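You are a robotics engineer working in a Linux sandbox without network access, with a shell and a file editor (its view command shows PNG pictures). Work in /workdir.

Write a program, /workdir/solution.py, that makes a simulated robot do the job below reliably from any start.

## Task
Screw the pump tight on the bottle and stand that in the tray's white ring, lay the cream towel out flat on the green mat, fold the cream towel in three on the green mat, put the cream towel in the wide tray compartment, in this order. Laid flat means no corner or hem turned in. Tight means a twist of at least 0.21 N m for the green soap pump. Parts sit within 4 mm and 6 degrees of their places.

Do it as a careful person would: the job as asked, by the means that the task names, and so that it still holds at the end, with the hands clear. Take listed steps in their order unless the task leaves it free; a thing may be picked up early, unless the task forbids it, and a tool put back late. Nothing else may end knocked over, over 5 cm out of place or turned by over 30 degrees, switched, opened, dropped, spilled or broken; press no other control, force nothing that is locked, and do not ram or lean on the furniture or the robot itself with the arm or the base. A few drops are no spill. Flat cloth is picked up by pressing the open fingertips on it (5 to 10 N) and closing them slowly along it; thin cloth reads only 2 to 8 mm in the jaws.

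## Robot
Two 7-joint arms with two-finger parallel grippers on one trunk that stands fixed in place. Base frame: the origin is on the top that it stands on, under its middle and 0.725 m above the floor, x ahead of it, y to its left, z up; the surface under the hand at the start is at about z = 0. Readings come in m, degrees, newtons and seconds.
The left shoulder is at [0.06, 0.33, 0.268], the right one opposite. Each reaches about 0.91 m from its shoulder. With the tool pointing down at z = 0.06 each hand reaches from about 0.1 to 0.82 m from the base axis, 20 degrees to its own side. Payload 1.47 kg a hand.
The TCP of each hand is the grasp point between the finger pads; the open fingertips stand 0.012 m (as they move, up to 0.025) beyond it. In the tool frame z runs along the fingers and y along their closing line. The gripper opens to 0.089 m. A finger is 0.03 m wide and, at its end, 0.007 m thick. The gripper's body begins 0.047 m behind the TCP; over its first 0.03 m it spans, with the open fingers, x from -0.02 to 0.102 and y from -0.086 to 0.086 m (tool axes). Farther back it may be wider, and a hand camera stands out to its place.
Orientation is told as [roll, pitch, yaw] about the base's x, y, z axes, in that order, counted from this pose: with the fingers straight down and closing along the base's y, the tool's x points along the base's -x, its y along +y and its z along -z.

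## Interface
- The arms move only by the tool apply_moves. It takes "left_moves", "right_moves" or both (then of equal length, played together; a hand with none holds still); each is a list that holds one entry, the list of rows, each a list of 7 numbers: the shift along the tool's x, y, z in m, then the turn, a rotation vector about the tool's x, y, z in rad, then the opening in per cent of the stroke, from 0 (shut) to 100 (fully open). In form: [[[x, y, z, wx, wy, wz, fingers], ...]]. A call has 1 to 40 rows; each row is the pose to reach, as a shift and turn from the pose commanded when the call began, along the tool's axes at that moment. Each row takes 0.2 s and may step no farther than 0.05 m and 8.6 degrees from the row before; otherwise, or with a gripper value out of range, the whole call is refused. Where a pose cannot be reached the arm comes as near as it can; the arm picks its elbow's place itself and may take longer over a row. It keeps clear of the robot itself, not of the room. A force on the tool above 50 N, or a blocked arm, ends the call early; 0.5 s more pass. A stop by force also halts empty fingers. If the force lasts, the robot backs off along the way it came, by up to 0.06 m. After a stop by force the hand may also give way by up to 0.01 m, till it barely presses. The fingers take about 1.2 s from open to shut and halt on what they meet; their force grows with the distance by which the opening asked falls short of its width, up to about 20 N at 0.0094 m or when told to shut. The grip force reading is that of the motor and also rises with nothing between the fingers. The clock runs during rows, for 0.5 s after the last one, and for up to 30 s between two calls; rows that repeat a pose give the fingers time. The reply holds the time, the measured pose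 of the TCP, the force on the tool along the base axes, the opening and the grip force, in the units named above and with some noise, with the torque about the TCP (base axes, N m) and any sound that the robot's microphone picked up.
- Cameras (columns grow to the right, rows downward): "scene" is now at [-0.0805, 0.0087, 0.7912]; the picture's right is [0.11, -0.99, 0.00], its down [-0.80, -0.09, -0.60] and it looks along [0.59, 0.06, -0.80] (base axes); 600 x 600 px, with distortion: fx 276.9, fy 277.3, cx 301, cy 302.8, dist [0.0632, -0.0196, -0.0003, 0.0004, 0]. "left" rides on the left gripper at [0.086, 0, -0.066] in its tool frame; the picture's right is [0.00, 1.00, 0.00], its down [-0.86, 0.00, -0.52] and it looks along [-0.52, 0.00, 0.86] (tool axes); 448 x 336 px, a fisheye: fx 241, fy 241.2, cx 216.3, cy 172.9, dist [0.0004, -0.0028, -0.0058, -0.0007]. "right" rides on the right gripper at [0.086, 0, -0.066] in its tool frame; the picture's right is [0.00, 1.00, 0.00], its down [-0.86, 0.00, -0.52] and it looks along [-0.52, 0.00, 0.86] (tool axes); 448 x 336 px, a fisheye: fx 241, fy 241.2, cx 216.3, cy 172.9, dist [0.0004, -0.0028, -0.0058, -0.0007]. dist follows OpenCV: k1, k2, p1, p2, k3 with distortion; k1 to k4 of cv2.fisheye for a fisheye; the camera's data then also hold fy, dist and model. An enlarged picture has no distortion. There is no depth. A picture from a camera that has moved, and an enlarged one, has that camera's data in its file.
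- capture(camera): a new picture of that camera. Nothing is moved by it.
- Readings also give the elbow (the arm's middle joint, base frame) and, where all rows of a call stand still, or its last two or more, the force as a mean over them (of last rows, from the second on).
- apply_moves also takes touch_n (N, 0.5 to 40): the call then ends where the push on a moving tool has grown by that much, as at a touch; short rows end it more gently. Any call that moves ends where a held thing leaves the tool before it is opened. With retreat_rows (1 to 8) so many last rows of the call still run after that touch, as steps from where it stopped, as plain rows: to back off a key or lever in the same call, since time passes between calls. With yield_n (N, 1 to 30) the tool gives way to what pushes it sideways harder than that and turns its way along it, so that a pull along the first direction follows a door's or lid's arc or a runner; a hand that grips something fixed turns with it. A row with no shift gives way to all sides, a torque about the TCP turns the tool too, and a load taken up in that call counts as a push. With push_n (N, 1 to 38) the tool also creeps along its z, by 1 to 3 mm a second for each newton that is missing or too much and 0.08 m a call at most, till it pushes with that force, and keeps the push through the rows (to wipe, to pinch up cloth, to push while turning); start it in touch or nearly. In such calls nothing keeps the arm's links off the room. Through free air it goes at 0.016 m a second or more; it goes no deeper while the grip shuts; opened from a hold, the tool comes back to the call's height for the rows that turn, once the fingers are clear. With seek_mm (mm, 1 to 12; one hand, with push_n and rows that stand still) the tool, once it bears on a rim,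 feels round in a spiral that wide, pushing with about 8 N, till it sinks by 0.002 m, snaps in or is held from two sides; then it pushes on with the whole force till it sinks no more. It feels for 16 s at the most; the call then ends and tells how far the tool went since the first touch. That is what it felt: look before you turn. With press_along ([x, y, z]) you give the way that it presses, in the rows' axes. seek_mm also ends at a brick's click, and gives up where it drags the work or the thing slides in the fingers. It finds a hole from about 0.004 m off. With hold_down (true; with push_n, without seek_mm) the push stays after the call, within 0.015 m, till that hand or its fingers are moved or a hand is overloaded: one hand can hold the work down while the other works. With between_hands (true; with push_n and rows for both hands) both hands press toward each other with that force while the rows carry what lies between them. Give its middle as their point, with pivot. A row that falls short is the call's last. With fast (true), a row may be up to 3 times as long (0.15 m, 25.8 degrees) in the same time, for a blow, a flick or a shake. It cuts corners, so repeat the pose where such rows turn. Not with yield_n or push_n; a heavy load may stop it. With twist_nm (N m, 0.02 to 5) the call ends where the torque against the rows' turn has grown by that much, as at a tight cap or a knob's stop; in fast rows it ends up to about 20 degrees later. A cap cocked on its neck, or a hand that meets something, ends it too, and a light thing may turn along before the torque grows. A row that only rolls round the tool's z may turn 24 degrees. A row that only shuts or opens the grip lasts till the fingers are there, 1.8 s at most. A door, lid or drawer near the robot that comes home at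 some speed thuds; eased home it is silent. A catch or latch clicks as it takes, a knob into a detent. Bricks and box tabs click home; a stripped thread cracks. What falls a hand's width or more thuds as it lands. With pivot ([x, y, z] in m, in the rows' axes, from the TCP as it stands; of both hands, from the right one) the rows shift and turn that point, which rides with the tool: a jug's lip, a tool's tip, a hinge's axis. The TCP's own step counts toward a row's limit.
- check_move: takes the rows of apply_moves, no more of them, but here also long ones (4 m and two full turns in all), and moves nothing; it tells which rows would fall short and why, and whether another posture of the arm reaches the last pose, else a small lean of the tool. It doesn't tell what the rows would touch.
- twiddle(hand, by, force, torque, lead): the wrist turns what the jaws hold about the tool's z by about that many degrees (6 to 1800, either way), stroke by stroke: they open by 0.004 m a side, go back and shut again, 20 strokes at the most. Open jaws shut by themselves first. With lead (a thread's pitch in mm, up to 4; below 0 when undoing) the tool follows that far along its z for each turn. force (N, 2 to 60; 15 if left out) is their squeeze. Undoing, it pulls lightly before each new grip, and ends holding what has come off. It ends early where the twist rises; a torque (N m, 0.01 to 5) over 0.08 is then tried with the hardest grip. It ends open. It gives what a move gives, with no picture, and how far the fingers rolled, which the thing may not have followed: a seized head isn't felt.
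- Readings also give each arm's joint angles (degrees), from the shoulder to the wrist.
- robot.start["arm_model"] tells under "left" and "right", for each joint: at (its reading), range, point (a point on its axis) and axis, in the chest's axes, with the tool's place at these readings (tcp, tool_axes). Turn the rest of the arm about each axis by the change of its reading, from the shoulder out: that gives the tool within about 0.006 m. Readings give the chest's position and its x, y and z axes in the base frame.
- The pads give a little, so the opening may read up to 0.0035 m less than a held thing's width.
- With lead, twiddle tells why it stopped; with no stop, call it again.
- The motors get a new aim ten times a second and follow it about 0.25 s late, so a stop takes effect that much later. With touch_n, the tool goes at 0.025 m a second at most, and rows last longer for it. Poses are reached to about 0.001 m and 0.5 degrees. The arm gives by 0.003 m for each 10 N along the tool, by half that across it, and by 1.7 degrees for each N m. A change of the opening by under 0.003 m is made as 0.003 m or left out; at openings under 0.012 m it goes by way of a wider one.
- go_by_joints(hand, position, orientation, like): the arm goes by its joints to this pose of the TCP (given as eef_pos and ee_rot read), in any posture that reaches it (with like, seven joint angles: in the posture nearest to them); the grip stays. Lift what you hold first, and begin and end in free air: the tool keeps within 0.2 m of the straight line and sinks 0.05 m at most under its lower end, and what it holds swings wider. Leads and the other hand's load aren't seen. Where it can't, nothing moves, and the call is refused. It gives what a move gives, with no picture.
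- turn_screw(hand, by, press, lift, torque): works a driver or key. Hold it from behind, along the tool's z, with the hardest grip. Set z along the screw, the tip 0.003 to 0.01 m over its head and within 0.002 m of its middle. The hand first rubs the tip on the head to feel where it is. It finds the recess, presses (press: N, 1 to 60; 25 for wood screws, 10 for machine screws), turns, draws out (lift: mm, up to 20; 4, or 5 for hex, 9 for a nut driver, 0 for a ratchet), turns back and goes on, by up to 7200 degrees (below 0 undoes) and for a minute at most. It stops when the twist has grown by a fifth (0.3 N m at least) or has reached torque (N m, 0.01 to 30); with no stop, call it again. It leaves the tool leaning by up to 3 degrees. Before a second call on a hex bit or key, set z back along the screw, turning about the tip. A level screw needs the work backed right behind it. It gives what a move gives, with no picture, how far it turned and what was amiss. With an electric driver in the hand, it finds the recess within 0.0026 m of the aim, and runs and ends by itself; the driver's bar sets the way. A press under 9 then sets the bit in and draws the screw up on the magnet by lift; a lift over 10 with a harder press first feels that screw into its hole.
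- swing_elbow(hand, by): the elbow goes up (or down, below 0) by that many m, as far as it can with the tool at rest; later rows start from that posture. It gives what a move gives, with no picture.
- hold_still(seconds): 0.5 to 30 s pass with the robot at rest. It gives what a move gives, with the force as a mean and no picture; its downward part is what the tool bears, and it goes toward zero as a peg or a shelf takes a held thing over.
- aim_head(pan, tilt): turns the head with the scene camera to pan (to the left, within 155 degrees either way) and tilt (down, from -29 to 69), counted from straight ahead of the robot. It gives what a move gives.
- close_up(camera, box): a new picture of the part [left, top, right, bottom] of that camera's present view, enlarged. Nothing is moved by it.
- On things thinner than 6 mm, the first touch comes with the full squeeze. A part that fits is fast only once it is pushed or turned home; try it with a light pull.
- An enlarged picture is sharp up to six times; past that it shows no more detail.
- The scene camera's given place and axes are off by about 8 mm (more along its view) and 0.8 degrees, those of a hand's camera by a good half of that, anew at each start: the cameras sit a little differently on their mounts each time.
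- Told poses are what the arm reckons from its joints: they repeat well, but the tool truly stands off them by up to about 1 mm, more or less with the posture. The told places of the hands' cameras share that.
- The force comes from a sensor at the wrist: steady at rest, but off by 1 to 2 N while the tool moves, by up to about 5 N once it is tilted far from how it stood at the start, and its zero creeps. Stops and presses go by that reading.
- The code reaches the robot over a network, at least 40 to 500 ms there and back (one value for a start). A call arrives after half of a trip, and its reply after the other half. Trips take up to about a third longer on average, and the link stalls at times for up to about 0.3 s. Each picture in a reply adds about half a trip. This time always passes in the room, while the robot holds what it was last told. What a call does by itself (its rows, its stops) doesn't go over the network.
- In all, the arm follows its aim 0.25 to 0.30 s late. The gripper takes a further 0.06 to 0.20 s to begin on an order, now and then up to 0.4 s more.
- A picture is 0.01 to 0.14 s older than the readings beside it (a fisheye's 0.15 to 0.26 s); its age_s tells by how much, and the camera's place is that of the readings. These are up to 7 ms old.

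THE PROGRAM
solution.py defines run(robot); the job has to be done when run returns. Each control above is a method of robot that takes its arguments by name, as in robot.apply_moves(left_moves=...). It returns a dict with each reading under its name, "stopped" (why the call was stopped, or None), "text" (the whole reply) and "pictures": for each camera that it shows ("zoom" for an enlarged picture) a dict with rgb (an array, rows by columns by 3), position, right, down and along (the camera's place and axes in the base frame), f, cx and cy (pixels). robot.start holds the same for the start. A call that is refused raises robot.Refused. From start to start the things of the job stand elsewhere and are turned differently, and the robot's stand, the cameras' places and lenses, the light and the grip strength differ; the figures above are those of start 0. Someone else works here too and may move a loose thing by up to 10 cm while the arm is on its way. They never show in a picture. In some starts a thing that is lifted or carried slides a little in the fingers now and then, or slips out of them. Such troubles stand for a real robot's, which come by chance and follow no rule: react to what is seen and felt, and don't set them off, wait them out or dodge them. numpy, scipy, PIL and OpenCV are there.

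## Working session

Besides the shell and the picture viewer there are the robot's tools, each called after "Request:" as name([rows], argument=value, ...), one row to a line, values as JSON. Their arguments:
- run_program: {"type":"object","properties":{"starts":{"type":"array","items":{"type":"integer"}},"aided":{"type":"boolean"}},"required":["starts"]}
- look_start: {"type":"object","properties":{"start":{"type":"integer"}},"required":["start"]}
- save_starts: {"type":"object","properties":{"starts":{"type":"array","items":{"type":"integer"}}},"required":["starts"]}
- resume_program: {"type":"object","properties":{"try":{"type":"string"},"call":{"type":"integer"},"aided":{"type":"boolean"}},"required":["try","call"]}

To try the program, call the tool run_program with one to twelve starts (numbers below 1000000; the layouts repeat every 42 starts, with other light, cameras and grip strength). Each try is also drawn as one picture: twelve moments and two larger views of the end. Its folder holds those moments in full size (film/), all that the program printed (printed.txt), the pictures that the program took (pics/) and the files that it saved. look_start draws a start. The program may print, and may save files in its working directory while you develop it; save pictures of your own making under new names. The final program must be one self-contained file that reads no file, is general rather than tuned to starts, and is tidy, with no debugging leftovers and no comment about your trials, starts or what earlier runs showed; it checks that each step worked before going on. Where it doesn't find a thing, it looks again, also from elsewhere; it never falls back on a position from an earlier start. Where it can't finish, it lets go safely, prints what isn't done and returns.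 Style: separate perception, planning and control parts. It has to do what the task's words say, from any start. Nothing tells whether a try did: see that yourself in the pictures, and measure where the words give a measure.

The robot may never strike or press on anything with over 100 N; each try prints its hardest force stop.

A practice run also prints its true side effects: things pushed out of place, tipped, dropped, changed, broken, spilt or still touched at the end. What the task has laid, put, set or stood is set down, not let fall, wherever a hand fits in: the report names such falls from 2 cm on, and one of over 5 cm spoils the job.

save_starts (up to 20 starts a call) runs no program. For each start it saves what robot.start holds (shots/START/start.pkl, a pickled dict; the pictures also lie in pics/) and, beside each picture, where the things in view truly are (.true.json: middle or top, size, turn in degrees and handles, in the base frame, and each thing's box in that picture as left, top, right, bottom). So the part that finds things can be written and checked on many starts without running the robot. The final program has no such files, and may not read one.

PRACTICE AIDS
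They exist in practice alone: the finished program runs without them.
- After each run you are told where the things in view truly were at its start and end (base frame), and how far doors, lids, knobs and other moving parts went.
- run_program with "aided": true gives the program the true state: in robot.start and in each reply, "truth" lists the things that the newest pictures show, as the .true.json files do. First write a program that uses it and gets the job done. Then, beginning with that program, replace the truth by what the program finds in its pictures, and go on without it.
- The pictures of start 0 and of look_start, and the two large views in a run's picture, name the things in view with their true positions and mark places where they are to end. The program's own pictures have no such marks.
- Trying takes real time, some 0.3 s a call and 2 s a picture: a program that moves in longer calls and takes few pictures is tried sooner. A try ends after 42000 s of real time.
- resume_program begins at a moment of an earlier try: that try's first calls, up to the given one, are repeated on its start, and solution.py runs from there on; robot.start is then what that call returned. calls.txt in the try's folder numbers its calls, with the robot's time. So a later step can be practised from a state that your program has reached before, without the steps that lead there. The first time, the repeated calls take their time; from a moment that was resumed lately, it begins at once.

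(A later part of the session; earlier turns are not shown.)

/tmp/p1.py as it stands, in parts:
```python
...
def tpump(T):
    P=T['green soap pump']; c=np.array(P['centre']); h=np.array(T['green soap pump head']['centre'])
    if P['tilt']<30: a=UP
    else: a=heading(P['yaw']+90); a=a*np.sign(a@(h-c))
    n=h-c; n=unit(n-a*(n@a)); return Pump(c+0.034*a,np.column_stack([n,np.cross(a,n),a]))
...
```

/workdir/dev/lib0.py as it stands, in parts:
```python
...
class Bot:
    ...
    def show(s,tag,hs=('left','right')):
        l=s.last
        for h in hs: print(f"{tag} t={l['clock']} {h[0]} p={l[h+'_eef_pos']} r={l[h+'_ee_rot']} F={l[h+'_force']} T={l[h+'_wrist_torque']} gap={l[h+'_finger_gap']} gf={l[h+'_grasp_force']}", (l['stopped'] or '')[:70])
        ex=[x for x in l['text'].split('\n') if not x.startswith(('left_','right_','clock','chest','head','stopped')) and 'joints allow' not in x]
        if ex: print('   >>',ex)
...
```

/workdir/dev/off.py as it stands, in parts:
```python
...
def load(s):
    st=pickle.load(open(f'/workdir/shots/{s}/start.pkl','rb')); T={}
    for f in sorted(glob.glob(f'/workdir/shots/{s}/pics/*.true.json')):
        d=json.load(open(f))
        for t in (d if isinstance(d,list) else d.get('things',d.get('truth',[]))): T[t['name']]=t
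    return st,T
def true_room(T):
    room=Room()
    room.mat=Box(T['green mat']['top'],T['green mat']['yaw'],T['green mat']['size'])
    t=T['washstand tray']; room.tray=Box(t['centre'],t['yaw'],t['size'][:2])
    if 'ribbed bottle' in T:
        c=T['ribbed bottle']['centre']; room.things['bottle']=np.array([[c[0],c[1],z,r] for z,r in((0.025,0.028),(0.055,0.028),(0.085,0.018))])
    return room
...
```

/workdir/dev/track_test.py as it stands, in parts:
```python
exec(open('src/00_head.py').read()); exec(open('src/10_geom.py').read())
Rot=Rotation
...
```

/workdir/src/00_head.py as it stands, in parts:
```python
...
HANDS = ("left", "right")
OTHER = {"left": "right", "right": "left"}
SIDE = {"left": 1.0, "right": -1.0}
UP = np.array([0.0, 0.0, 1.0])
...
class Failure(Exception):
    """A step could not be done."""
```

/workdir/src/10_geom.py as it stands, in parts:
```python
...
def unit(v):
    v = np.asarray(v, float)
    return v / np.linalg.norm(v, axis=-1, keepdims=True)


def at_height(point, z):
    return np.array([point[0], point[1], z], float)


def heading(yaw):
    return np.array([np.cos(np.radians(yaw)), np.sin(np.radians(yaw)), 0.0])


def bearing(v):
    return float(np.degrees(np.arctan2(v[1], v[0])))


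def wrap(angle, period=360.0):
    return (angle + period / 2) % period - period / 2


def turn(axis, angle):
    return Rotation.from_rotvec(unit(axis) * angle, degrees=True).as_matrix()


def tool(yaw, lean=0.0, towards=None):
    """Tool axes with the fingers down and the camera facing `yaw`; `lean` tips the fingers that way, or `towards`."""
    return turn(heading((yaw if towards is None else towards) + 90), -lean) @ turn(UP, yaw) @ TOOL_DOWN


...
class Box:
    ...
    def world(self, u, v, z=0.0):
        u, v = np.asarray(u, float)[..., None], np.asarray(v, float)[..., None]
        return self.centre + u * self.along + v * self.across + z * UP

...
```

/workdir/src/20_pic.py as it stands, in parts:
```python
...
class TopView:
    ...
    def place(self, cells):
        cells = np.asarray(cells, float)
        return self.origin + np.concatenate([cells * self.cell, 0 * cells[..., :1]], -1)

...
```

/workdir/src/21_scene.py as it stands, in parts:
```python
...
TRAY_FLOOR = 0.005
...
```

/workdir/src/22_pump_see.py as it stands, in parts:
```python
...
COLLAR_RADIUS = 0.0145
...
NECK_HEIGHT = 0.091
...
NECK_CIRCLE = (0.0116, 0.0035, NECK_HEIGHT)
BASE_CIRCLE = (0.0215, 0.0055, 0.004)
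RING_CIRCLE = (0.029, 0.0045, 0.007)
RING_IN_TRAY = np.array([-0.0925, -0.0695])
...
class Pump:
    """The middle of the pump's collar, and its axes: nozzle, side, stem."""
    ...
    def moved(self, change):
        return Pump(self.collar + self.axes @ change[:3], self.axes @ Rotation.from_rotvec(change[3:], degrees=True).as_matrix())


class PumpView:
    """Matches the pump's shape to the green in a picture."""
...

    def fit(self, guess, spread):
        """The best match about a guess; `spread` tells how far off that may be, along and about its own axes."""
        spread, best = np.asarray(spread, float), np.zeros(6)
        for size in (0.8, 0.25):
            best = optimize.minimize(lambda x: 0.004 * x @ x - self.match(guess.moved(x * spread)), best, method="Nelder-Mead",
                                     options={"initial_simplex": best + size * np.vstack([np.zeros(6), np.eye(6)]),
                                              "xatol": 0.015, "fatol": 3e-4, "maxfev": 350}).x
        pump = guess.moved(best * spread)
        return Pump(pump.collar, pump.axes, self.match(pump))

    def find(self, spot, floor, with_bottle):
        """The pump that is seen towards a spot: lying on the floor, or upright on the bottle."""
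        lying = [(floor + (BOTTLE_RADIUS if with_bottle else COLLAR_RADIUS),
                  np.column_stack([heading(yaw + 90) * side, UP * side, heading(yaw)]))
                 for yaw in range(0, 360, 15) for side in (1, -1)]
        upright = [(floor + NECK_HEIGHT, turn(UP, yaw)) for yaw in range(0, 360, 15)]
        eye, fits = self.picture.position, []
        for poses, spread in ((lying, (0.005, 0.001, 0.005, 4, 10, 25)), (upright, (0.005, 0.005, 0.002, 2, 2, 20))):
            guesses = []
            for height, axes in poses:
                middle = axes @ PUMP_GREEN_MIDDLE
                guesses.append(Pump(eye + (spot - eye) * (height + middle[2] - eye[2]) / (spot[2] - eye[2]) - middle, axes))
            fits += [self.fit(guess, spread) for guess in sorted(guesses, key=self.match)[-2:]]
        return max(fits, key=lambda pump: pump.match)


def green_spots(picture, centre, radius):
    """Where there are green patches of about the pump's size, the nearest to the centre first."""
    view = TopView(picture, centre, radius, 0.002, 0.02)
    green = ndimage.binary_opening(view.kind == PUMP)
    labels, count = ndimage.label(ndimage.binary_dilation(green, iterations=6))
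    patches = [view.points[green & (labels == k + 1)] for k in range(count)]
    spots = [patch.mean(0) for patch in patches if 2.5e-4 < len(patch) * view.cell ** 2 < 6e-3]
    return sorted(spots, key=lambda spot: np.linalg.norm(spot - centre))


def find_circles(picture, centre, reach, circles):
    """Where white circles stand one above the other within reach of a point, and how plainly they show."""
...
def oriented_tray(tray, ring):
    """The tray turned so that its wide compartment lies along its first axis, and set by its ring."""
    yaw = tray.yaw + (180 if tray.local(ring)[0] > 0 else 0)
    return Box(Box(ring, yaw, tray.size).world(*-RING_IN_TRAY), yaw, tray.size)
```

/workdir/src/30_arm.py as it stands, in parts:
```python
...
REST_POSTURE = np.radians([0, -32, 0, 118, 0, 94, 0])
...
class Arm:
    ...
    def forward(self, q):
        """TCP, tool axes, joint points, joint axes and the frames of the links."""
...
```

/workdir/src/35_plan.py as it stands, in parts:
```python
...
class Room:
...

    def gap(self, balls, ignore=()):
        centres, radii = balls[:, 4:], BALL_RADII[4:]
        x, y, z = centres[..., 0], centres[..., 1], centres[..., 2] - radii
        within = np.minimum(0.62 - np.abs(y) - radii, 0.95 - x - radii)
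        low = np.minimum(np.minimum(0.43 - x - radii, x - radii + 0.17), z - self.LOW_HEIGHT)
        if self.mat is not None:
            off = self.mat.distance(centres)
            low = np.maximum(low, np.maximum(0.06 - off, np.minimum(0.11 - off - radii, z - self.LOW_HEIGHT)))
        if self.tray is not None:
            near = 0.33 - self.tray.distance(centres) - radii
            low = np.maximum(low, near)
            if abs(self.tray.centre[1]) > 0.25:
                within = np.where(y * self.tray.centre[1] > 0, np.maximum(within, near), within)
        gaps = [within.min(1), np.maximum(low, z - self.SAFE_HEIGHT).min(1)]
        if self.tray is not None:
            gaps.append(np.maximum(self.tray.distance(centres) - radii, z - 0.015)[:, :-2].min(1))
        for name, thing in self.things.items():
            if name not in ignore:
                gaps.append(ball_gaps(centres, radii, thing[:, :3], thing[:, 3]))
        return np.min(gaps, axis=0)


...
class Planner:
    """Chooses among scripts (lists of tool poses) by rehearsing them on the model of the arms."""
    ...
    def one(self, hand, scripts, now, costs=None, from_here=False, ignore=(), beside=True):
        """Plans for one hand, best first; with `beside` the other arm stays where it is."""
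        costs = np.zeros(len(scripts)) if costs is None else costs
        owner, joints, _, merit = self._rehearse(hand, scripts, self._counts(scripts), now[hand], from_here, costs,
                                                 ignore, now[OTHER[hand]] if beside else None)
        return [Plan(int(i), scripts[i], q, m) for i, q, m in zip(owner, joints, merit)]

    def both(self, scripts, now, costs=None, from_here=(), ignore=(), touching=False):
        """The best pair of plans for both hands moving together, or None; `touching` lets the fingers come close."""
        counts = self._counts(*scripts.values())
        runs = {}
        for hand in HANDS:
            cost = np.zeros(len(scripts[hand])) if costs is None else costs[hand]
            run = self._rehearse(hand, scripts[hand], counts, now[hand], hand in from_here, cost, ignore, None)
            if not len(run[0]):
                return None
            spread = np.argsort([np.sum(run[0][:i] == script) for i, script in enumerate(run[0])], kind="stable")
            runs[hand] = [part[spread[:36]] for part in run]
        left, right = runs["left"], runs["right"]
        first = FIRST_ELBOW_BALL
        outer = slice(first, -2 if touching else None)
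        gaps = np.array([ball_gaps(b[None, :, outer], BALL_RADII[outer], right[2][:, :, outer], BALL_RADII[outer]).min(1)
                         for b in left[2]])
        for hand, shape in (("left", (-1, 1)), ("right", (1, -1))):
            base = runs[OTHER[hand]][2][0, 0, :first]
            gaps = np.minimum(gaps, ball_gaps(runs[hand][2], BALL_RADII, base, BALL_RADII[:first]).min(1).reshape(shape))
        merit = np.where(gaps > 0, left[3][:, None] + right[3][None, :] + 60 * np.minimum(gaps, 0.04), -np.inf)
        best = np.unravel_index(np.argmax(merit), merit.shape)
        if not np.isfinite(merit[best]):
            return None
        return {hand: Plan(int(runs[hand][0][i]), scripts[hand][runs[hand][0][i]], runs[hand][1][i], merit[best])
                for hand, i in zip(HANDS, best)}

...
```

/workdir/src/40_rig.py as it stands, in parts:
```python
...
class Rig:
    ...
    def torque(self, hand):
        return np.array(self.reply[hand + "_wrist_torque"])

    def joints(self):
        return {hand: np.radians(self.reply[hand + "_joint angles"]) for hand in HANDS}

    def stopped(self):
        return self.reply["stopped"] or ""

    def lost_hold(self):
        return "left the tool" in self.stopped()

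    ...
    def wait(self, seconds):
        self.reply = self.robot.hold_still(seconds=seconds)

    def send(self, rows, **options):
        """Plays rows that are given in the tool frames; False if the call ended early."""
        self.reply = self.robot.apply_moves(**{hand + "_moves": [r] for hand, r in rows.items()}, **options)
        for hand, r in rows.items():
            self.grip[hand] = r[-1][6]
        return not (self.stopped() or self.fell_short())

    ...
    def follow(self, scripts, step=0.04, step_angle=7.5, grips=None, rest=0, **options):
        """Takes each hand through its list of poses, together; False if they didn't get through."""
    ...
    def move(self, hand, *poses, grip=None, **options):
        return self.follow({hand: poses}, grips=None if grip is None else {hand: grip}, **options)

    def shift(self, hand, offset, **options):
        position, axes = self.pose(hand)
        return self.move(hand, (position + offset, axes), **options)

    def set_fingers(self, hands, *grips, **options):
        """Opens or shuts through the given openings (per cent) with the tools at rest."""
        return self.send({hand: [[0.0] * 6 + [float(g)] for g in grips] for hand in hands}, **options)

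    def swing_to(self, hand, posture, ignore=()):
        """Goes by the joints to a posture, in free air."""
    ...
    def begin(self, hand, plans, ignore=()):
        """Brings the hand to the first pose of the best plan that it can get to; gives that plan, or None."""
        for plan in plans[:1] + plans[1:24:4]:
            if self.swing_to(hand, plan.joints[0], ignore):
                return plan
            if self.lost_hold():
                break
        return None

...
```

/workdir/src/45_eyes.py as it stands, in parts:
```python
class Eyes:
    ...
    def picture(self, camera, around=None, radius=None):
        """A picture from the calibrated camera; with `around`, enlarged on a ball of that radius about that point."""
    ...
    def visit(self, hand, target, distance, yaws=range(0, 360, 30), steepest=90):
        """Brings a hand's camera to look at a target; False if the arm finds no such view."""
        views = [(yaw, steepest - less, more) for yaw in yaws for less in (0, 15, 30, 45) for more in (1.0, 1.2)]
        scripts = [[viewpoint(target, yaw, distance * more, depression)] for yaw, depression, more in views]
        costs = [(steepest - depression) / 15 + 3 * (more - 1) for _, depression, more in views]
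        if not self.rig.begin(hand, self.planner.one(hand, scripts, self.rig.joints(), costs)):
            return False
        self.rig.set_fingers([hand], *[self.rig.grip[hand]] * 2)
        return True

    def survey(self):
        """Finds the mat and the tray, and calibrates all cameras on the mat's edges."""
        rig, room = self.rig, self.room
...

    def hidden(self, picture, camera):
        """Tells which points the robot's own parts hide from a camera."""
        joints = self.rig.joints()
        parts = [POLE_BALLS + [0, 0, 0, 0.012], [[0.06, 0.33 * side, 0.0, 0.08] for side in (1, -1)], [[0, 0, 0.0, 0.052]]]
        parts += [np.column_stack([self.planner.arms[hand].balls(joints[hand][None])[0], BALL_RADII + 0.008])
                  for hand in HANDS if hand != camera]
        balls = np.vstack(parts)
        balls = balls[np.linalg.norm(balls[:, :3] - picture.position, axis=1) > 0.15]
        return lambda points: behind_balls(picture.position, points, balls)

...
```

```bash
cd /workdir; python3 - <<'E'
s=open('src/22_pump_see.py').read()
s=s.replace("BASE_CIRCLE = (0.0215, 0.0055, 0.004)","BASE_CIRCLE = (0.0205, 0.005, 0.004)")
a=s.index('    def fit(self, guess, spread):'); b=s.index('    def find(self')
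s=s[:a]+s[b:]
s=s.replace("fits += [self.fit(guess, spread) for","fits += [fit_pump([self], guess, spread) for")
s=s.replace('''def green_spots(''','''def fit_pump(views, guess, spread):
    """The best match about a guess; `spread` tells how far off that may be, along and about its own axes."""
    def match(x):
        pump = guess.moved(x * spread)
        return np.mean([view.match(pump) for view in views])
    best = np.zeros(6)
    for size in (0.8, 0.25):
        options = {"initial_simplex": best + size * np.eye(7, 6), "xatol": 0.015, "fatol": 3e-4, "maxfev": 350}
        best = optimize.minimize(lambda x: 0.004 * x @ x - match(x), best, method="Nelder-Mead", options=options).x
    pump = guess.moved(best * spread)
    return Pump(pump.collar, pump.axes, match(best))


def green_spots(''')
open('src/22_pump_see.py','w').write(s)

s=open('src/00_head.py').read()
s=s.replace('''    """A step could not be done."""
''','''    """A step could not be done."""


class Mishap(Failure):
    """An attempt went wrong in a way that a fresh look and another attempt may mend."""
''')
open('src/00_head.py','w').write(s)

s=open('src/35_plan.py').read()
s=s.replace('''    def gap(self, balls, ignore=()):''','''    def floor(self, point):
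        """The point on the tray's floor or on the table that lies under a point."""
        return at_height(point, TRAY_FLOOR if self.tray.distance(point) < 0 else 0.0)

    def gap(self, balls, ignore=()):''')
open('src/35_plan.py','w').write(s)
E
cat > src/36_pump_plan.py <<'E'
# ---------------------------------------------------------------- planning: the pump and the bottle

COLLAR_ON_RIM = 0.1005          # heights of the collar's middle over the floor that the bottle stands on
COLLAR_ON_THREAD = 0.094
COLLAR_SEATED = 0.088
COLLAR_IN_SIGHT = 0.2
SIDE_GRIP_LEAN = 20.0
GRIP_ABOVE_COLLAR = 0.016
BODY_BELOW_COLLAR = 0.056
THREAD_PITCH = 0.004


class Held:
    """The pump as it sits in a hand."""

    def __init__(self, pose, pump):
        self.collar, self.axes = pose[1].T @ (pump.collar - pose[0]), pose[1].T @ pump.axes

    def pump(self, pose):
        return Pump(pose[0] + pose[1] @ self.collar, pose[1] @ self.axes)

    def upright(self, collar, axes):
        """The tool pose close to `axes` that stands the pump upright with its collar at a point."""
        axes = Rotation.align_vectors([UP], [axes @ self.axes[:, 2]])[0].as_matrix() @ axes
        return collar - axes @ self.collar, axes


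def bottle_balls(foot, with_pump=False):
    sizes = [(0.02, 0.028), (0.05, 0.028), (0.08, 0.02)] + [(0.11, 0.03)] * with_pump
    return np.array([[*(foot + UP * height), radius] for height, radius in sizes])


def side_grip(pump, way, lean):
    """The pose that takes the collar from a side, with the camera at the head's end."""
    way = unit(way - pump.stem * (way @ pump.stem))
    axes = turn(np.cross(way, pump.stem), -lean) @ np.column_stack([pump.stem, np.cross(way, pump.stem), way])
    return pump.collar - axes[:, 2] * COLLAR_RADIUS + pump.stem * 0.002, axes


def pick_ways(pump):
    """Directions and leans for taking the collar, each with its cost."""
    if pump.upright:
        return [(heading(yaw), SIDE_GRIP_LEAN, 0.0) for yaw in range(0, 360, 20)]
    return [(turn(pump.stem, roll) @ -UP, lean, abs(lean - SIDE_GRIP_LEAN) / 15 + abs(roll) / 8)
            for lean in (20, 10, 30, 0) for roll in (0, -12, 12)]


def pick_script(pump, way, lean):
    grip, axes = side_grip(pump, way, lean)
    near = grip - unit(way) * 0.05
    hover = near + UP * 0.06
    return [(hover, axes), (near, axes), (grip, axes), (at_height(grip, 0.2), axes)]


def insertion_scripts(held, foot):
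    """Ways of bringing the pump down on the neck, starting it on the thread and lifting the bottle, with their costs."""
    scripts, costs = [], []
    for yaw, twist in itertools.product(range(0, 360, 15), (30, 0)):
        heights = ((0.25, 0), (COLLAR_IN_SIGHT, 0), (COLLAR_ON_THREAD, 0), (COLLAR_ON_THREAD, twist), (0.17, twist))
        scripts.append([held.upright(foot + UP * z, tool(yaw - less, SIDE_GRIP_LEAN - 90)) for z, less in heights])
        costs.append(0.0 if twist else 1.0)
    return scripts, costs


def screw_scripts(pump):
    """Half a turn with the fingers down over the head and the nozzle out between them."""
    grip, nozzle = pump.collar + UP * GRIP_ABOVE_COLLAR, bearing(pump.nozzle)
    return [[(grip + UP * 0.1, tool(yaw)), (grip, tool(yaw)), (grip, tool(yaw - 90)), (grip, tool(yaw - 180))]
            for yaw in (nozzle, nozzle + 180)]


def plan_handover(planner, hand, held, pose, now):
    """Plans lifting the bottle to where the other hand can hold its body and this one can then turn the collar."""
    holder, collar = OTHER[hand], held.pump(pose).collar
    options = []
    for share, height in itertools.product((0.0, 0.35, 0.7, 1.0), (0.24, 0.3)):
        spot = at_height(collar + (np.array([0.42, 0.0, 0.0]) - collar) * share, height)
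        body, lifted = spot - UP * BODY_BELOW_COLLAR, held.upright(at_height(collar, max(0.17, collar[2])), pose[1])
        shows = [held.upright(spot, turn(UP, angle) @ pose[1]) for angle in (0, -35, 35, -70, 70, -110, 110)]
        mine = [[lifted, show, show, (show[0] - unit(show[1][:, 2] * [1, 1, 0]) * 0.07, show[1])] for show in shows]
        theirs = [[(body - heading(way) * 0.1, tool(way, 90))] * 2 + [(body - heading(way) * 0.004, tool(way, 90))] * 2
                  for way in range(0, 360, 15)]
        costs = {hand: [0, 0.1, 0.1, 0.2, 0.2, 0.3, 0.3], holder: np.zeros(len(theirs))}
        plans = planner.both({hand: mine, holder: theirs}, now, costs, [hand], touching=True)
        if plans:
            after = {h: plans[h].joints[-1] for h in HANDS}
            screws = planner.one(hand, screw_scripts(held.pump(plans[hand].poses[1])), after)
            if screws:
                options.append((plans[hand].merit + screws[0].merit - 1.2 * share - 12 * height, plans))
    return max(options, key=lambda option: option[0])[1] if options else None


def ring_scripts(held, ring):
    """Ways of carrying the bottle to where the camera sees the ring past it, and of lowering it into the ring."""
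    return [[held.upright(ring + heading(yaw) * back + UP * z, tool(yaw))
             for back, z in ((0.09, 0.2), (0.0, 0.13), (0.0, COLLAR_SEATED), (0.0, 0.2))] for yaw in range(0, 360, 20)]


def next_probe(tried, capture):
    """The level offset at which a hole most likely lies, after it was missed at the offsets tried."""
    grid = np.stack(np.meshgrid(*[np.linspace(-5, 5, 41) * capture] * 2), -1).reshape(-1, 2)
    odds = np.exp(-np.sum(grid ** 2, 1) / (2 * (1.5 * capture) ** 2))
    for miss in tried:
        odds *= 1 - 0.93 * np.exp(-(np.sum((grid - miss[:2]) ** 2, 1) / capture ** 2) ** 2)
    return at_height(grid[ndimage.gaussian_filter(odds.reshape(41, 41), 2.0).argmax()], 0.0)


E
git mv 2>/dev/null; mv src/36_cloth_plan.py src/37_cloth_plan.py
python3 - <<'E'
s=open('/workdir/src/45_eyes.py').read()
s=s.replace('''    def hidden(self, picture, camera):''','''    def search(self, name, spots, examine):
        """Looks down on each spot in turn, with either hand, until examine(hand, spot) finds the thing."""
        for distance, spot in itertools.product((0.36, 0.46), spots):
            for hand in sorted(HANDS, key=lambda h: -SIDE[h] * (spot[1] - 0.03)):
                self.rig.rest(OTHER[hand])
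                if self.visit(hand, spot, distance):
                    found = examine(hand, self.room.floor(spot))
                    if found is not None:
                        return found
        raise Failure(f"the {name} is nowhere to be seen")

    def ring_near(self, hand, spot, reach):
        spot = at_height(spot, TRAY_FLOOR)
        ring, plain = find_circles(self.picture(hand, spot, reach + 0.04), spot, reach, [RING_CIRCLE])
        return ring if plain > 0.4 else None

    def neck_near(self, hand, foot):
        """The foot of the open bottle, seen from close above."""
        foot = self.room.floor(foot)
        foot, plain = find_circles(self.picture(hand, foot + UP * NECK_HEIGHT, 0.035), foot, 0.018, [NECK_CIRCLE])
        return foot if plain > 0.25 else None

    def bottle_near(self, hand, spot):
        foot, plain = find_circles(self.picture(hand, spot, 0.19), spot, 0.17, [NECK_CIRCLE, BASE_CIRCLE])
        if plain > 0.1 and self.visit(hand, foot + UP * NECK_HEIGHT, 0.24):
            return self.neck_near(hand, foot)
        return None

    def pump_near(self, hand, spot, with_bottle):
        for green in green_spots(self.picture(hand), spot, 0.3)[:3]:
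            pump = PumpView(self.picture(hand, green, 0.07)).find(green, self.room.floor(green)[2], with_bottle)
            if pump.match > 0.65:
                return pump
        return None

    def pump_view(self, hand, pump):
        return PumpView(self.picture(hand, pump.collar + pump.stem * 0.016, 0.042))

    def hidden(self, picture, camera):''')
open('/workdir/src/45_eyes.py','w').write(s)
s=open('/workdir/src/40_rig.py').read()
s=s.replace('''    def shift(self, hand''','''    def carry(self, hand, *poses, **options):
        """Moves a hand that must get through, and must keep what it holds."""
        if not self.move(hand, *poses, **options):
            raise Mishap(self.stopped() or "a pose was out of reach")

    def shift(self, hand''')
s=s.replace('''        """Brings the hand to the first pose of the best plan that it can get to; gives that plan, or None."""''','''        """Brings the hand to the first pose of the best plan that it can get to, and gives that plan."""''')
s=s.replace('''                break
        return None

    def rest(self, hand):
        return self.swing_to(hand, REST_POSTURE)
''','''                break
        raise Mishap(self.stopped() or f"the {hand} arm finds no way")

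    def rest(self, hand):
        return self.swing_to(hand, REST_POSTURE)

    def settle(self, hand):
        """Lets the hand stand for as long as its camera lags."""
        self.set_fingers([hand], self.grip[hand])

    def set_down(self, hand):
        """Lowers what a hand holds until it meets something, lets go and lifts the hand."""
        if self.grip[hand] == 0 and self.gap(hand) > 0.0012:
            position, axes = self.pose(hand)
            self.move(hand, (at_height(position, 0.03), axes), step=0.02, touch_n=3)
        self.set_fingers([hand], 50, 100)
        position, axes = self.pose(hand)
        if position[2] < 0.2:
            back = position - axes[:, 2] * 0.06
            self.move(hand, (back, axes), (at_height(back, max(back[2], 0.22)), axes), step=0.03)
''')
open('/workdir/src/40_rig.py','w').write(s)
s=open('/workdir/src/45_eyes.py').read()
s=s.replace('''        if not self.rig.begin(hand, self.planner.one(hand, scripts, self.rig.joints(), costs)):
            return False
        self.rig.set_fingers([hand], *[self.rig.grip[hand]] * 2)
        return True
''','''        try:
            self.rig.begin(hand, self.planner.one(hand, scripts, self.rig.joints(), costs))
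        except Mishap:
            return False
        self.rig.settle(hand)
        return True
''')
open('/workdir/src/45_eyes.py','w').write(s)
E
cat > src/50_pump.py <<'E'
# ---------------------------------------------------------------- the job: the pump and the bottle

SEATED_TWIST = 0.19
TIGHT_TWIST = 0.30
LEAST_TWIST = 0.24
IN_HAND_SPREAD = (0.003, 0.004, 0.003, 5, 5, 10)
LOOSE_SPREAD = (0.005, 0.005, 0.005, 5, 5, 12)


class Dispenser:
    """Puts the pump into the bottle, screws it tight and stands the bottle in the ring."""

    def __init__(self, rig, eyes):
        self.rig, self.eyes, self.planner, self.room = rig, eyes, rig.planner, rig.planner.room
        self.joined = False
        self.foot = self.ring = None
        self.last_seen = self.room.tray.centre
        self.held = self.first_sight = None

    def run(self):
        for _ in range(6):
            try:
                return self.attempt()
            except Mishap as mishap:
                print("trying the pump again:", mishap)
                self.room.things.clear()
                for hand in HANDS:
                    self.rig.set_down(hand)
        raise Failure("the pump could not be screwed on and stood in the ring")

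    def attempt(self):
        self.find_ring()
        pump = self.eyes.search("pump", self.spots(self.last_seen), lambda h, spot: self.eyes.pump_near(h, spot, self.joined))
        self.joined |= pump.upright
        if not self.joined:
            self.find_bottle()
        hand = self.pick(pump)
        if not self.joined:
            self.insert(hand)
        pump = self.hand_over(hand)
        self.take_from_above(hand, pump)
        self.tighten(hand)
        self.stand_in_ring(hand)

    def spots(self, first):
        tray = self.room.tray
        return [at_height(first, 0.0), *tray.world([0, 0, 0.12, -0.12], [0.15, -0.15, 0, 0]), self.room.mat.centre]

    def find_ring(self):
        spots = self.spots(self.room.tray.centre)
        self.ring = self.eyes.search("ring", spots, lambda hand, spot: self.eyes.ring_near(hand, spot, 0.16))
        self.room.tray = oriented_tray(self.room.tray, self.ring)

    def find_bottle(self):
        self.foot = self.eyes.search("bottle", self.spots(self.room.tray.centre), self.eyes.bottle_near)
        self.room.things["bottle"] = bottle_balls(self.foot)

    def pick_plans(self, hand, pump, ways):
        """Plans for taking the pump, and their worth with the insertion that is to follow."""
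        now = {hand: self.rig.joints()[hand], OTHER[hand]: REST_POSTURE}
        plans = self.planner.one(hand, [pick_script(pump, *way[:2]) for way in ways], now, [way[2] for way in ways])
        if not plans:
            return -np.inf, plans
        held = Held(plans[0].poses[2], pump)
        if self.joined:
            onward = self.planner.one(hand, [[(self.ring + UP * 0.11, tool(yaw))] for yaw in (0, 180)], now)
        else:
            scripts, costs = insertion_scripts(held, self.foot)
            onward = self.planner.one(hand, scripts[::2], now, ignore=["bottle"])
        return plans[0].merit + (onward[0].merit if onward else -10), plans

    def pick(self, pump):
        """Takes the pump by its collar, from the side; gives the hand that holds it."""
        rig, eyes, ways = self.rig, self.eyes, pick_ways(pump)
        self.last_seen = pump.collar
        options = {hand: self.pick_plans(hand, pump, ways) for hand in HANDS}
        hand = max(HANDS, key=lambda h: options[h][0])
        rig.rest(OTHER[hand])
        rig.set_fingers([hand], 70)
        plan = rig.begin(hand, options[hand][1])
        views = []
        for pose in plan.poses[:2]:
            rig.carry(hand, pose, step=0.025, rest=1)
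            views.append(eyes.pump_view(hand, pump))
            seen = fit_pump(views, pump, LOOSE_SPREAD if self.joined else (0.005, 0.0015, 0.005, 2, 8, 12))
            if seen.match < 0.65:
                raise Mishap("the pump is no longer where it was seen")
            pump = seen
        script = pick_script(pump, *ways[plan.index][:2])
        rig.carry(hand, script[1], grip=60)
        rig.move(hand, script[2], step=0.008, touch_n=6)
        rig.set_fingers([hand], 0)
        if not 0.024 < rig.gap(hand) < 0.034:
            raise Mishap("the fingers missed the collar")
        pose = rig.pose(hand)
        self.held = Held(pose, pump)
        self.held.collar[1] = 0.0
        self.first_sight = Held(pose, fit_pump([eyes.pump_view(hand, pump)], self.held.pump(pose), IN_HAND_SPREAD))
        rig.carry(hand, script[3], step=0.025)
        if self.joined:
            rig.begin(hand, self.planner.one(hand, [[self.held.upright(at_height(pump.collar, 0.22), tool(yaw, -70))]
                                                    for yaw in range(0, 360, 20)], rig.joints()))
        return hand

    def check_hold(self, hand):
        """Looks how the pump has slid in the fingers since it was taken."""
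        pose = self.rig.pose(hand)
        before, known = self.first_sight.pump(pose), self.held.pump(pose)
        seen = fit_pump([self.eyes.pump_view(hand, known)], before, IN_HAND_SPREAD)
        if seen.match < 0.45 or not 0.024 < self.rig.gap(hand) < 0.034:
            raise Mishap("the pump has slipped")
        tilt = np.degrees(np.arccos(min(seen.stem @ before.stem, 1.0)))
        if np.linalg.norm(seen.collar - before.collar) > 0.0025 or tilt > 3.5:
            slid = Pump(known.collar + seen.collar - before.collar, seen.axes @ before.axes.T @ known.axes)
            self.held, self.first_sight = Held(pose, slid), Held(pose, seen)

    def press(self, hand, axes, point, clearance=0.003):
        """Brings the collar over a point and lowers it until it bears; gives where the collar is, or None."""
        rig = self.rig
        position, now = rig.pose(hand)
        above = self.held.upright(point + UP * clearance, axes)
        rig.move(hand, (at_height(position, max(position[2], above[0][2])), now), above,
                 self.held.upright(point - UP * 0.016, axes), step=0.004, touch_n=6)
        if rig.lost_hold():
            raise Mishap("the pump has slipped")
        return self.held.pump(rig.pose(hand)).collar if rig.stopped() else None

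    def feel_in(self, hand, axes, rim, capture):
        """Presses down round about a point until the held part sinks in below the rim."""
        tried = []
        while len(tried) < 20:
            collar = self.press(hand, axes, rim + next_probe(tried, capture))
            if collar is None or collar[2] > rim[2] + 0.005:
                break
            if collar[2] < rim[2] - 0.0032:
                return True
            tried.append(collar - rim)
        return False

    def insert(self, hand):
        """Lowers the pump into the neck, presses its collar on the thread and starts it."""
        rig = self.rig
        for _ in range(5):
            scripts, costs = insertion_scripts(self.held, self.foot)
            plan = rig.begin(hand, self.planner.one(hand, scripts, rig.joints(), costs, ignore=["bottle"]))
            axes = plan.poses[0][1]
            rig.carry(hand, plan.poses[1], step=0.02, rest=2)
            self.check_hold(hand)
            foot = self.eyes.neck_near(hand, self.foot)
            if foot is None:
                rig.carry(hand, plan.poses[0])
                self.find_bottle()
                continue
            self.foot = foot
            rig.carry(hand, self.held.upright(foot + UP * COLLAR_IN_SIGHT, axes), step=0.01)
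            if (rig.move(hand, self.held.upright(foot + UP * (COLLAR_ON_RIM + 0.006), axes), step=0.005, touch_n=3.5)
                    and self.feel_in(hand, axes, foot + UP * COLLAR_ON_RIM, 0.001)):
                pump = self.held.pump(rig.pose(hand))
                rig.carry(hand, self.held.upright(pump.collar - UP * 0.0005, plan.poses[3][1]), step_angle=4)
                self.joined = True
                del self.room.things["bottle"]
                return
            position, now = rig.pose(hand)
            rig.carry(hand, (at_height(position, plan.poses[0][0][2]), now), step=0.015)
        raise Failure("the pump does not go into the bottle")

    def hand_over(self, hand):
        """Lifts the bottle by the collar and gives its body to the other hand; gives the pump's place."""
        rig, holder = self.rig, OTHER[hand]
        plans = plan_handover(self.planner, hand, self.held, rig.pose(hand), rig.joints())
        if plans is None:
            raise Mishap("the hands can't meet at the bottle")
        mine, theirs = plans[hand].poses, plans[holder].poses
        rig.set_fingers([holder], 100)
        rig.begin(holder, [plans[holder]])
        self.last_seen = mine[1][0]
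        rig.carry(hand, *mine[:2], step=0.02, step_angle=6, rest=2)
        self.check_hold(hand)
        rig.carry(hand, self.held.upright(theirs[2][0] + theirs[2][1][:, 2] * 0.004 + UP * BODY_BELOW_COLLAR, mine[1][1]))
        rig.carry(holder, theirs[2], step=0.02)
        rig.set_fingers([holder], 70, 62, 0)
        if rig.gap(holder) < 0.04:
            self.joined = False
            rig.move(holder, theirs[0], grip=100)
            raise Mishap("the bottle did not come along")
        pump, (middle, axes) = self.held.pump(rig.pose(hand)), rig.pose(holder)
        pump = Pump(pump.collar + axes[:, 1] * ((middle - pump.collar) @ axes[:, 1]), turn(UP, bearing(pump.nozzle)))
        rig.set_fingers([hand], 50, 100)
        rig.carry(hand, mine[3], step=0.025)
        self.room.things["bottle"] = bottle_balls(pump.collar - UP * COLLAR_ON_THREAD, True)
        return pump

    def take_from_above(self, hand, pump):
        """Brings the open fingers down round the collar."""
        rig = self.rig
        plan = rig.begin(hand, self.planner.one(hand, screw_scripts(pump), rig.joints(), ignore=["bottle"]))
        del self.room.things["bottle"]
        (grip, axes), views = plan.poses[1], []
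        for height in (0.1, 0.035):
            rig.carry(hand, (grip + UP * height, axes), step=0.025, rest=1)
            views.append(self.eyes.pump_view(hand, pump))
        seen = fit_pump(views, pump, LOOSE_SPREAD)
        if seen.match < 0.55:
            raise Mishap("the bottle has slipped")
        collar = seen.collar if np.linalg.norm(seen.collar - pump.collar) > 0.0045 else pump.collar
        pump = Pump(collar, turn(UP, bearing(seen.nozzle)))
        rig.carry(hand, screw_scripts(pump)[plan.index][1], step=0.015)
        self.held = Held(rig.pose(hand), pump)

    def roll(self, hand, angle, step, pitch=THREAD_PITCH, **options):
        """Rolls the tool clockwise along the thread; gives the angle that it went."""
        rig, before = self.rig, self.rig.pose(hand)[1]
        count = int(np.ceil(abs(angle) / step))
        angles = angle * np.arange(1, count + 1) / count
        rig.send({hand: [[0, 0, float(pitch * a / 360), 0, 0, float(np.radians(a)), rig.grip[hand]] for a in angles]}, **options)
        went = bearing((before.T @ rig.pose(hand)[1])[:, 0])
        return angle / 2 + wrap(went - angle / 2)

    def twist(self, hand):
        """The twist between the hands, as both wrists feel it."""
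        self.rig.wait(0.6)
        if self.rig.gap(hand) < 0.025 or self.rig.gap(OTHER[hand]) < 0.04:
            raise Mishap("the bottle has slipped")
        return (self.rig.torque(hand)[2] - self.rig.torque(OTHER[hand])[2]) / 2

    def tighten(self, hand):
        """Screws the collar down by half turns, and in small steps from where it seats; ends holding it."""
        rig, seated = self.rig, []
        for _ in range(7):
            rig.wait(0.8)
            slack = (rig.torque(hand)[2] - rig.torque(OTHER[hand])[2]) / 2
            rig.set_fingers([hand], 45, 0)
            went = 0.0
            while went < 175:
                if not seated:
                    went += max(self.roll(hand, 180 - went, 8, twist_nm=0.15), 0.5)
                    if not rig.stopped():
                        break
                went += self.roll(hand, 4, 2)
                twist = self.twist(hand) - slack
                if seated or twist > SEATED_TWIST:
                    seated.append(twist)
                if sum(t > TIGHT_TWIST for t in seated) > 1 or (len(seated) > 7 and max(seated) > LEAST_TWIST):
                    return
                if len(seated) > 10:
                    raise Mishap("the fingers slip on the collar")
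            rig.set_fingers([hand], 100)
            self.roll(hand, -180, 22, pitch=0.0)
        raise Mishap("the collar does not seat")

    def stand_in_ring(self, hand):
        rig, holder = self.rig, OTHER[hand]
        rig.set_fingers([holder], 70, 100)
        position, axes = rig.pose(holder)
        rig.carry(holder, (position - axes[:, 2] * 0.1, axes), step=0.03)
        self.room.things["bottle"] = bottle_balls(rig.pose(hand)[0] - UP * (GRIP_ABOVE_COLLAR + COLLAR_SEATED), True)
        rig.rest(holder)
        del self.room.things["bottle"]
        self.held.collar[:2] = 0.0
        for _ in range(3):
            scripts = ring_scripts(self.held, self.ring)
            plans = self.planner.one(hand, [[rig.pose(hand)] + s for s in scripts], rig.joints(), from_here=True,
                                     costs=[abs(wrap(bearing(s[0][1][:, 0]) - bearing(rig.pose(hand)[1][:, 0]))) / 200 for s in scripts])
            plan = plans[0] if plans else rig.begin(hand, self.planner.one(hand, scripts, rig.joints()))
            look, above = scripts[plan.index][:2]
            self.last_seen = self.ring
            rig.carry(hand, look, step=0.025, rest=2)
            ring = self.eyes.ring_near(hand, self.ring, 0.02)
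            if ring is None:
                self.find_ring()
                continue
            self.ring = ring
            rig.carry(hand, self.held.upright(ring + UP * 0.125, above[1]), step=0.02)
            rim = self.press(hand, above[1], ring + self.room.tray.across * 0.012 + UP * (COLLAR_SEATED + 0.008), 0.008)
            if rim is not None and self.feel_in(hand, above[1], at_height(ring, rim[2]), 0.0025):
                return self.leave_in_ring(hand)
            rig.carry(hand, above, step=0.02)
        raise Mishap("the bottle does not go into the ring")

    def leave_in_ring(self, hand):
        """Lets go, and looks whether the bottle stands upright in the ring."""
        rig, views = self.rig, []
        pump = Pump(self.ring + UP * COLLAR_SEATED, self.held.pump(rig.pose(hand)).axes)
        rig.set_fingers([hand], 45, 100)
        for rise in (0.035, 0.075):
            rig.carry(hand, (rig.pose(hand)[0] + UP * rise, rig.pose(hand)[1]), step=0.025, rest=1)
            views.append(self.eyes.pump_view(hand, pump))
        seen = max((fit_pump(views, pump.moved(np.array([0, 0, 0, 0, 0, spin])), LOOSE_SPREAD) for spin in (0, 180)),
                   key=lambda fit: fit.match)
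        if seen.match < 0.6 or np.linalg.norm((seen.collar - pump.collar)[:2]) > 0.007:
            raise Mishap("the bottle does not stand in the ring")
        self.room.things["bottle"] = bottle_balls(self.ring, True)


E
cat > /tmp/t5.py <<'E'
exec(open('/workdir/dev/off.py').read()); exec(open('/tmp/p1.py').read().split("if __name__")[0].split("import time")[1])
import time
for s in map(int,sys.argv[1:]):
    st,T=load(s); room=true_room(T); pl=Planner(st,room); pump=tpump(T); foot=at_height(T['ribbed bottle']['centre'],0.005); room.things['bottle']=bottle_balls(foot); ring=room.tray.world(*RING_IN_TRAY,0.005)
    now={h:REST_POSTURE for h in HANDS}; out=[]; t0=time.time(); ways=pick_ways(pump); best=None
    for h in HANDS:
        pk=pl.one(h,[pick_script(pump,*w[:2]) for w in ways],now,[w[2] for w in ways])
        if not pk: out.append(h[0]+' nopick'); continue
        held=Held(pk[0].poses[2],pump); sc,co=insertion_scripts(held,foot); ins=pl.one(h,sc,now,co,ignore=['bottle'])
        out.append(f'{h[0]} pick{pk[0].index} {pk[0].merit:.1f} ins '+(f'{ins[0].index} {ins[0].merit:.1f}' if ins else 'NONE'))
        if ins and (best is None or pk[0].merit+ins[0].merit>best[0]): best=(pk[0].merit+ins[0].merit,h,held,ins[0])
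    if best:
        _,h,held,ins=best; room.things.clear(); arm=pl.arms[h]
        q=ins.joints[np.argmin(np.linalg.norm(arm.forward(ins.joints)[0]-ins.poses[3][0],axis=1))]
        t1=time.time(); pp=plan_handover(pl,h,held,ins.poses[3],{h:q,OTHER[h]:REST_POSTURE}); t1=time.time()-t1
        if pp:
            pm=held.pump(pp[h].poses[1]); scr=pl.one(h,screw_scripts(pm),{k:pp[k].joints[-1] for k in HANDS})[0]; h2=Held(scr.poses[1],pm)
            rr=[pl.one(h,[[scr.poses[k]]+x for x in ring_scripts(h2,ring)],{h:scr.joints[j],OTHER[h]:REST_POSTURE},from_here=True) for k,j in((1,2),(3,-1))]
            out.append(f'=> {h[0]} spot {pm.collar.round(2)} turn{pp[h].index} way{pp[OTHER[h]].index*15} {pp[h].merit:.1f} screw {scr.merit:.1f} ring {[len(r) for r in rr]} ({t1:.0f}s)')
        else: out.append('NO HANDOVER')
    print(s,' | '.join(out),flush=True)
E
(python3 /tmp/t5.py $(seq 0 2 41) > /tmp/a.txt & python3 /tmp/t5.py $(seq 1 2 41) > /tmp/b.txt; wait; cat /tmp/a.txt /tmp/b.txt | sort -n)
```

```text
0 l pick0 3.5 ins 24 3.9 | r pick0 4.0 ins 20 4.1 | => r spot [ 0.5  -0.16  0.24] turn0 way240 10.5 screw 4.2 ring [15, 11] (1s)
1 l pick3 3.2 ins 16 3.6 | r pick0 4.3 ins 34 4.0 | => r spot [ 0.61 -0.15  0.24] turn0 way345 10.9 screw 4.2 ring [12, 15] (1s)
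2 l nopick | r pick0 4.4 ins 40 4.0 | => r spot [ 0.38 -0.26  0.24] turn0 way270 11.0 screw 4.1 ring [0, 1] (1s)
3 l pick0 4.2 ins 24 3.9 | r pick0 4.2 ins 38 4.1 | => r spot [ 0.48 -0.17  0.24] turn0 way285 11.0 screw 4.2 ring [8, 14] (1s)
4 l nopick | r pick0 4.4 ins 36 4.1 | => r spot [ 0.53 -0.25  0.24] turn0 way285 10.8 screw 4.2 ring [10, 16] (1s)
5 l pick9 2.7 ins 14 3.4 | r pick0 4.2 ins 36 4.1 | => r spot [ 0.55 -0.21  0.24] turn0 way285 10.9 screw 4.3 ring [11, 15] (1s)
6 l pick0 3.6 ins 12 3.8 | r pick0 4.3 ins 40 4.0 | NO HANDOVER
7 l pick0 3.9 ins 24 4.0 | r pick0 4.1 ins 38 4.1 | => r spot [ 0.47 -0.14  0.24] turn0 way285 11.1 screw 4.3 ring [8, 17] (1s)
8 l pick0 3.6 ins 14 3.8 | r pick0 4.3 ins 40 4.0 | => r spot [ 0.38 -0.28  0.24] turn0 way270 11.0 screw 4.2 ring [17, 9] (1s)
9 l pick0 3.4 ins 14 3.8 | r pick0 4.3 ins 40 4.0 | => r spot [ 0.39 -0.29  0.24] turn0 way270 10.9 screw 4.2 ring [16, 9] (1s)
10 l pick0 4.2 ins 26 4.0 | r pick0 4.2 ins 36 4.0 | => l spot [0.58 0.03 0.24] turn0 way75 11.0 screw 4.0 ring [12, 14] (1s)
11 l pick0 3.5 ins 6 4.1 | r pick0 3.8 ins 0 4.0 | => r spot [ 0.19 -0.06  0.24] turn0 way225 11.2 screw 4.1 ring [16, 9] (1s)
13 l pick0 4.4 ins 4 4.0 | r pick0 4.4 ins 44 4.1 | => r spot [0.23 0.13 0.24] turn0 way240 11.3 screw 4.1 ring [6, 17] (1s)
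15 l pick0 3.9 ins 24 4.0 | r pick0 4.1 ins 38 4.1 | => r spot [ 0.47 -0.15  0.24] turn0 way285 11.1 screw 4.2 ring [7, 15] (1s)
17 l pick9 2.1 ins 24 3.5 | r pick0 4.2 ins 36 4.1 | => r spot [ 0.5  -0.22  0.24] turn0 way285 10.9 screw 4.3 ring [11, 15] (1s)
19 l pick9 2.4 ins 26 3.5 | r pick0 4.4 ins 36 4.1 | => r spot [ 0.52 -0.12  0.24] turn0 way285 11.0 screw 4.3 ring [11, 15] (1s)
21 l pick11 0.7 ins 19 2.5 | r pick0 3.5 ins 12 4.0 | => r spot [ 0.41 -0.12  0.24] turn6 way270 10.8 screw 4.1 ring [16, 11] (1s)
23 l pick0 4.1 ins 24 3.9 | r pick0 4.2 ins 20 4.1 | => r spot [ 0.48 -0.12  0.24] turn2 way255 10.9 screw 4.1 ring [13, 10] (1s)
25 l pick0 3.9 ins 12 3.7 | r pick0 4.3 ins 16 4.1 | => r spot [ 0.41 -0.09  0.24] turn4 way270 11.0 screw 4.0 ring [13, 12] (1s)
27 l pick9 2.2 ins 14 3.5 | r pick0 4.3 ins 36 4.0 | => r spot [ 0.54 -0.09  0.24] turn0 way285 11.1 screw 4.3 ring [11, 11] (1s)Traceback (most recent call last):
  File "/tmp/t5.py", line 4, in <module>
    st,T=load(s); room=true_room(T); pl=Planner(st,room); pump=tpump(T); foot=at_height(T['ribbed bottle']['centre'],0.005); room.things['bottle']=bottle_balls(foot); ring=room.tray.world(*RING_IN_TRAY,0.005)
                                                               ~~~~~^^^
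  File "<string>", line 3, in tpump
KeyError: 'green soap pump head'
Traceback (most recent call last):
  File "/tmp/t5.py", line 4, in <module>
    st,T=load(s); room=true_room(T); pl=Planner(st,room); pump=tpump(T); foot=at_height(T['ribbed bottle']['centre'],0.005); room.things['bottle']=bottle_balls(foot); ring=room.tray.world(*RING_IN_TRAY,0.005)
                                                               ~~~~~^^^
  File "<string>", line 3, in tpump
KeyError: 'green soap pump head'
```

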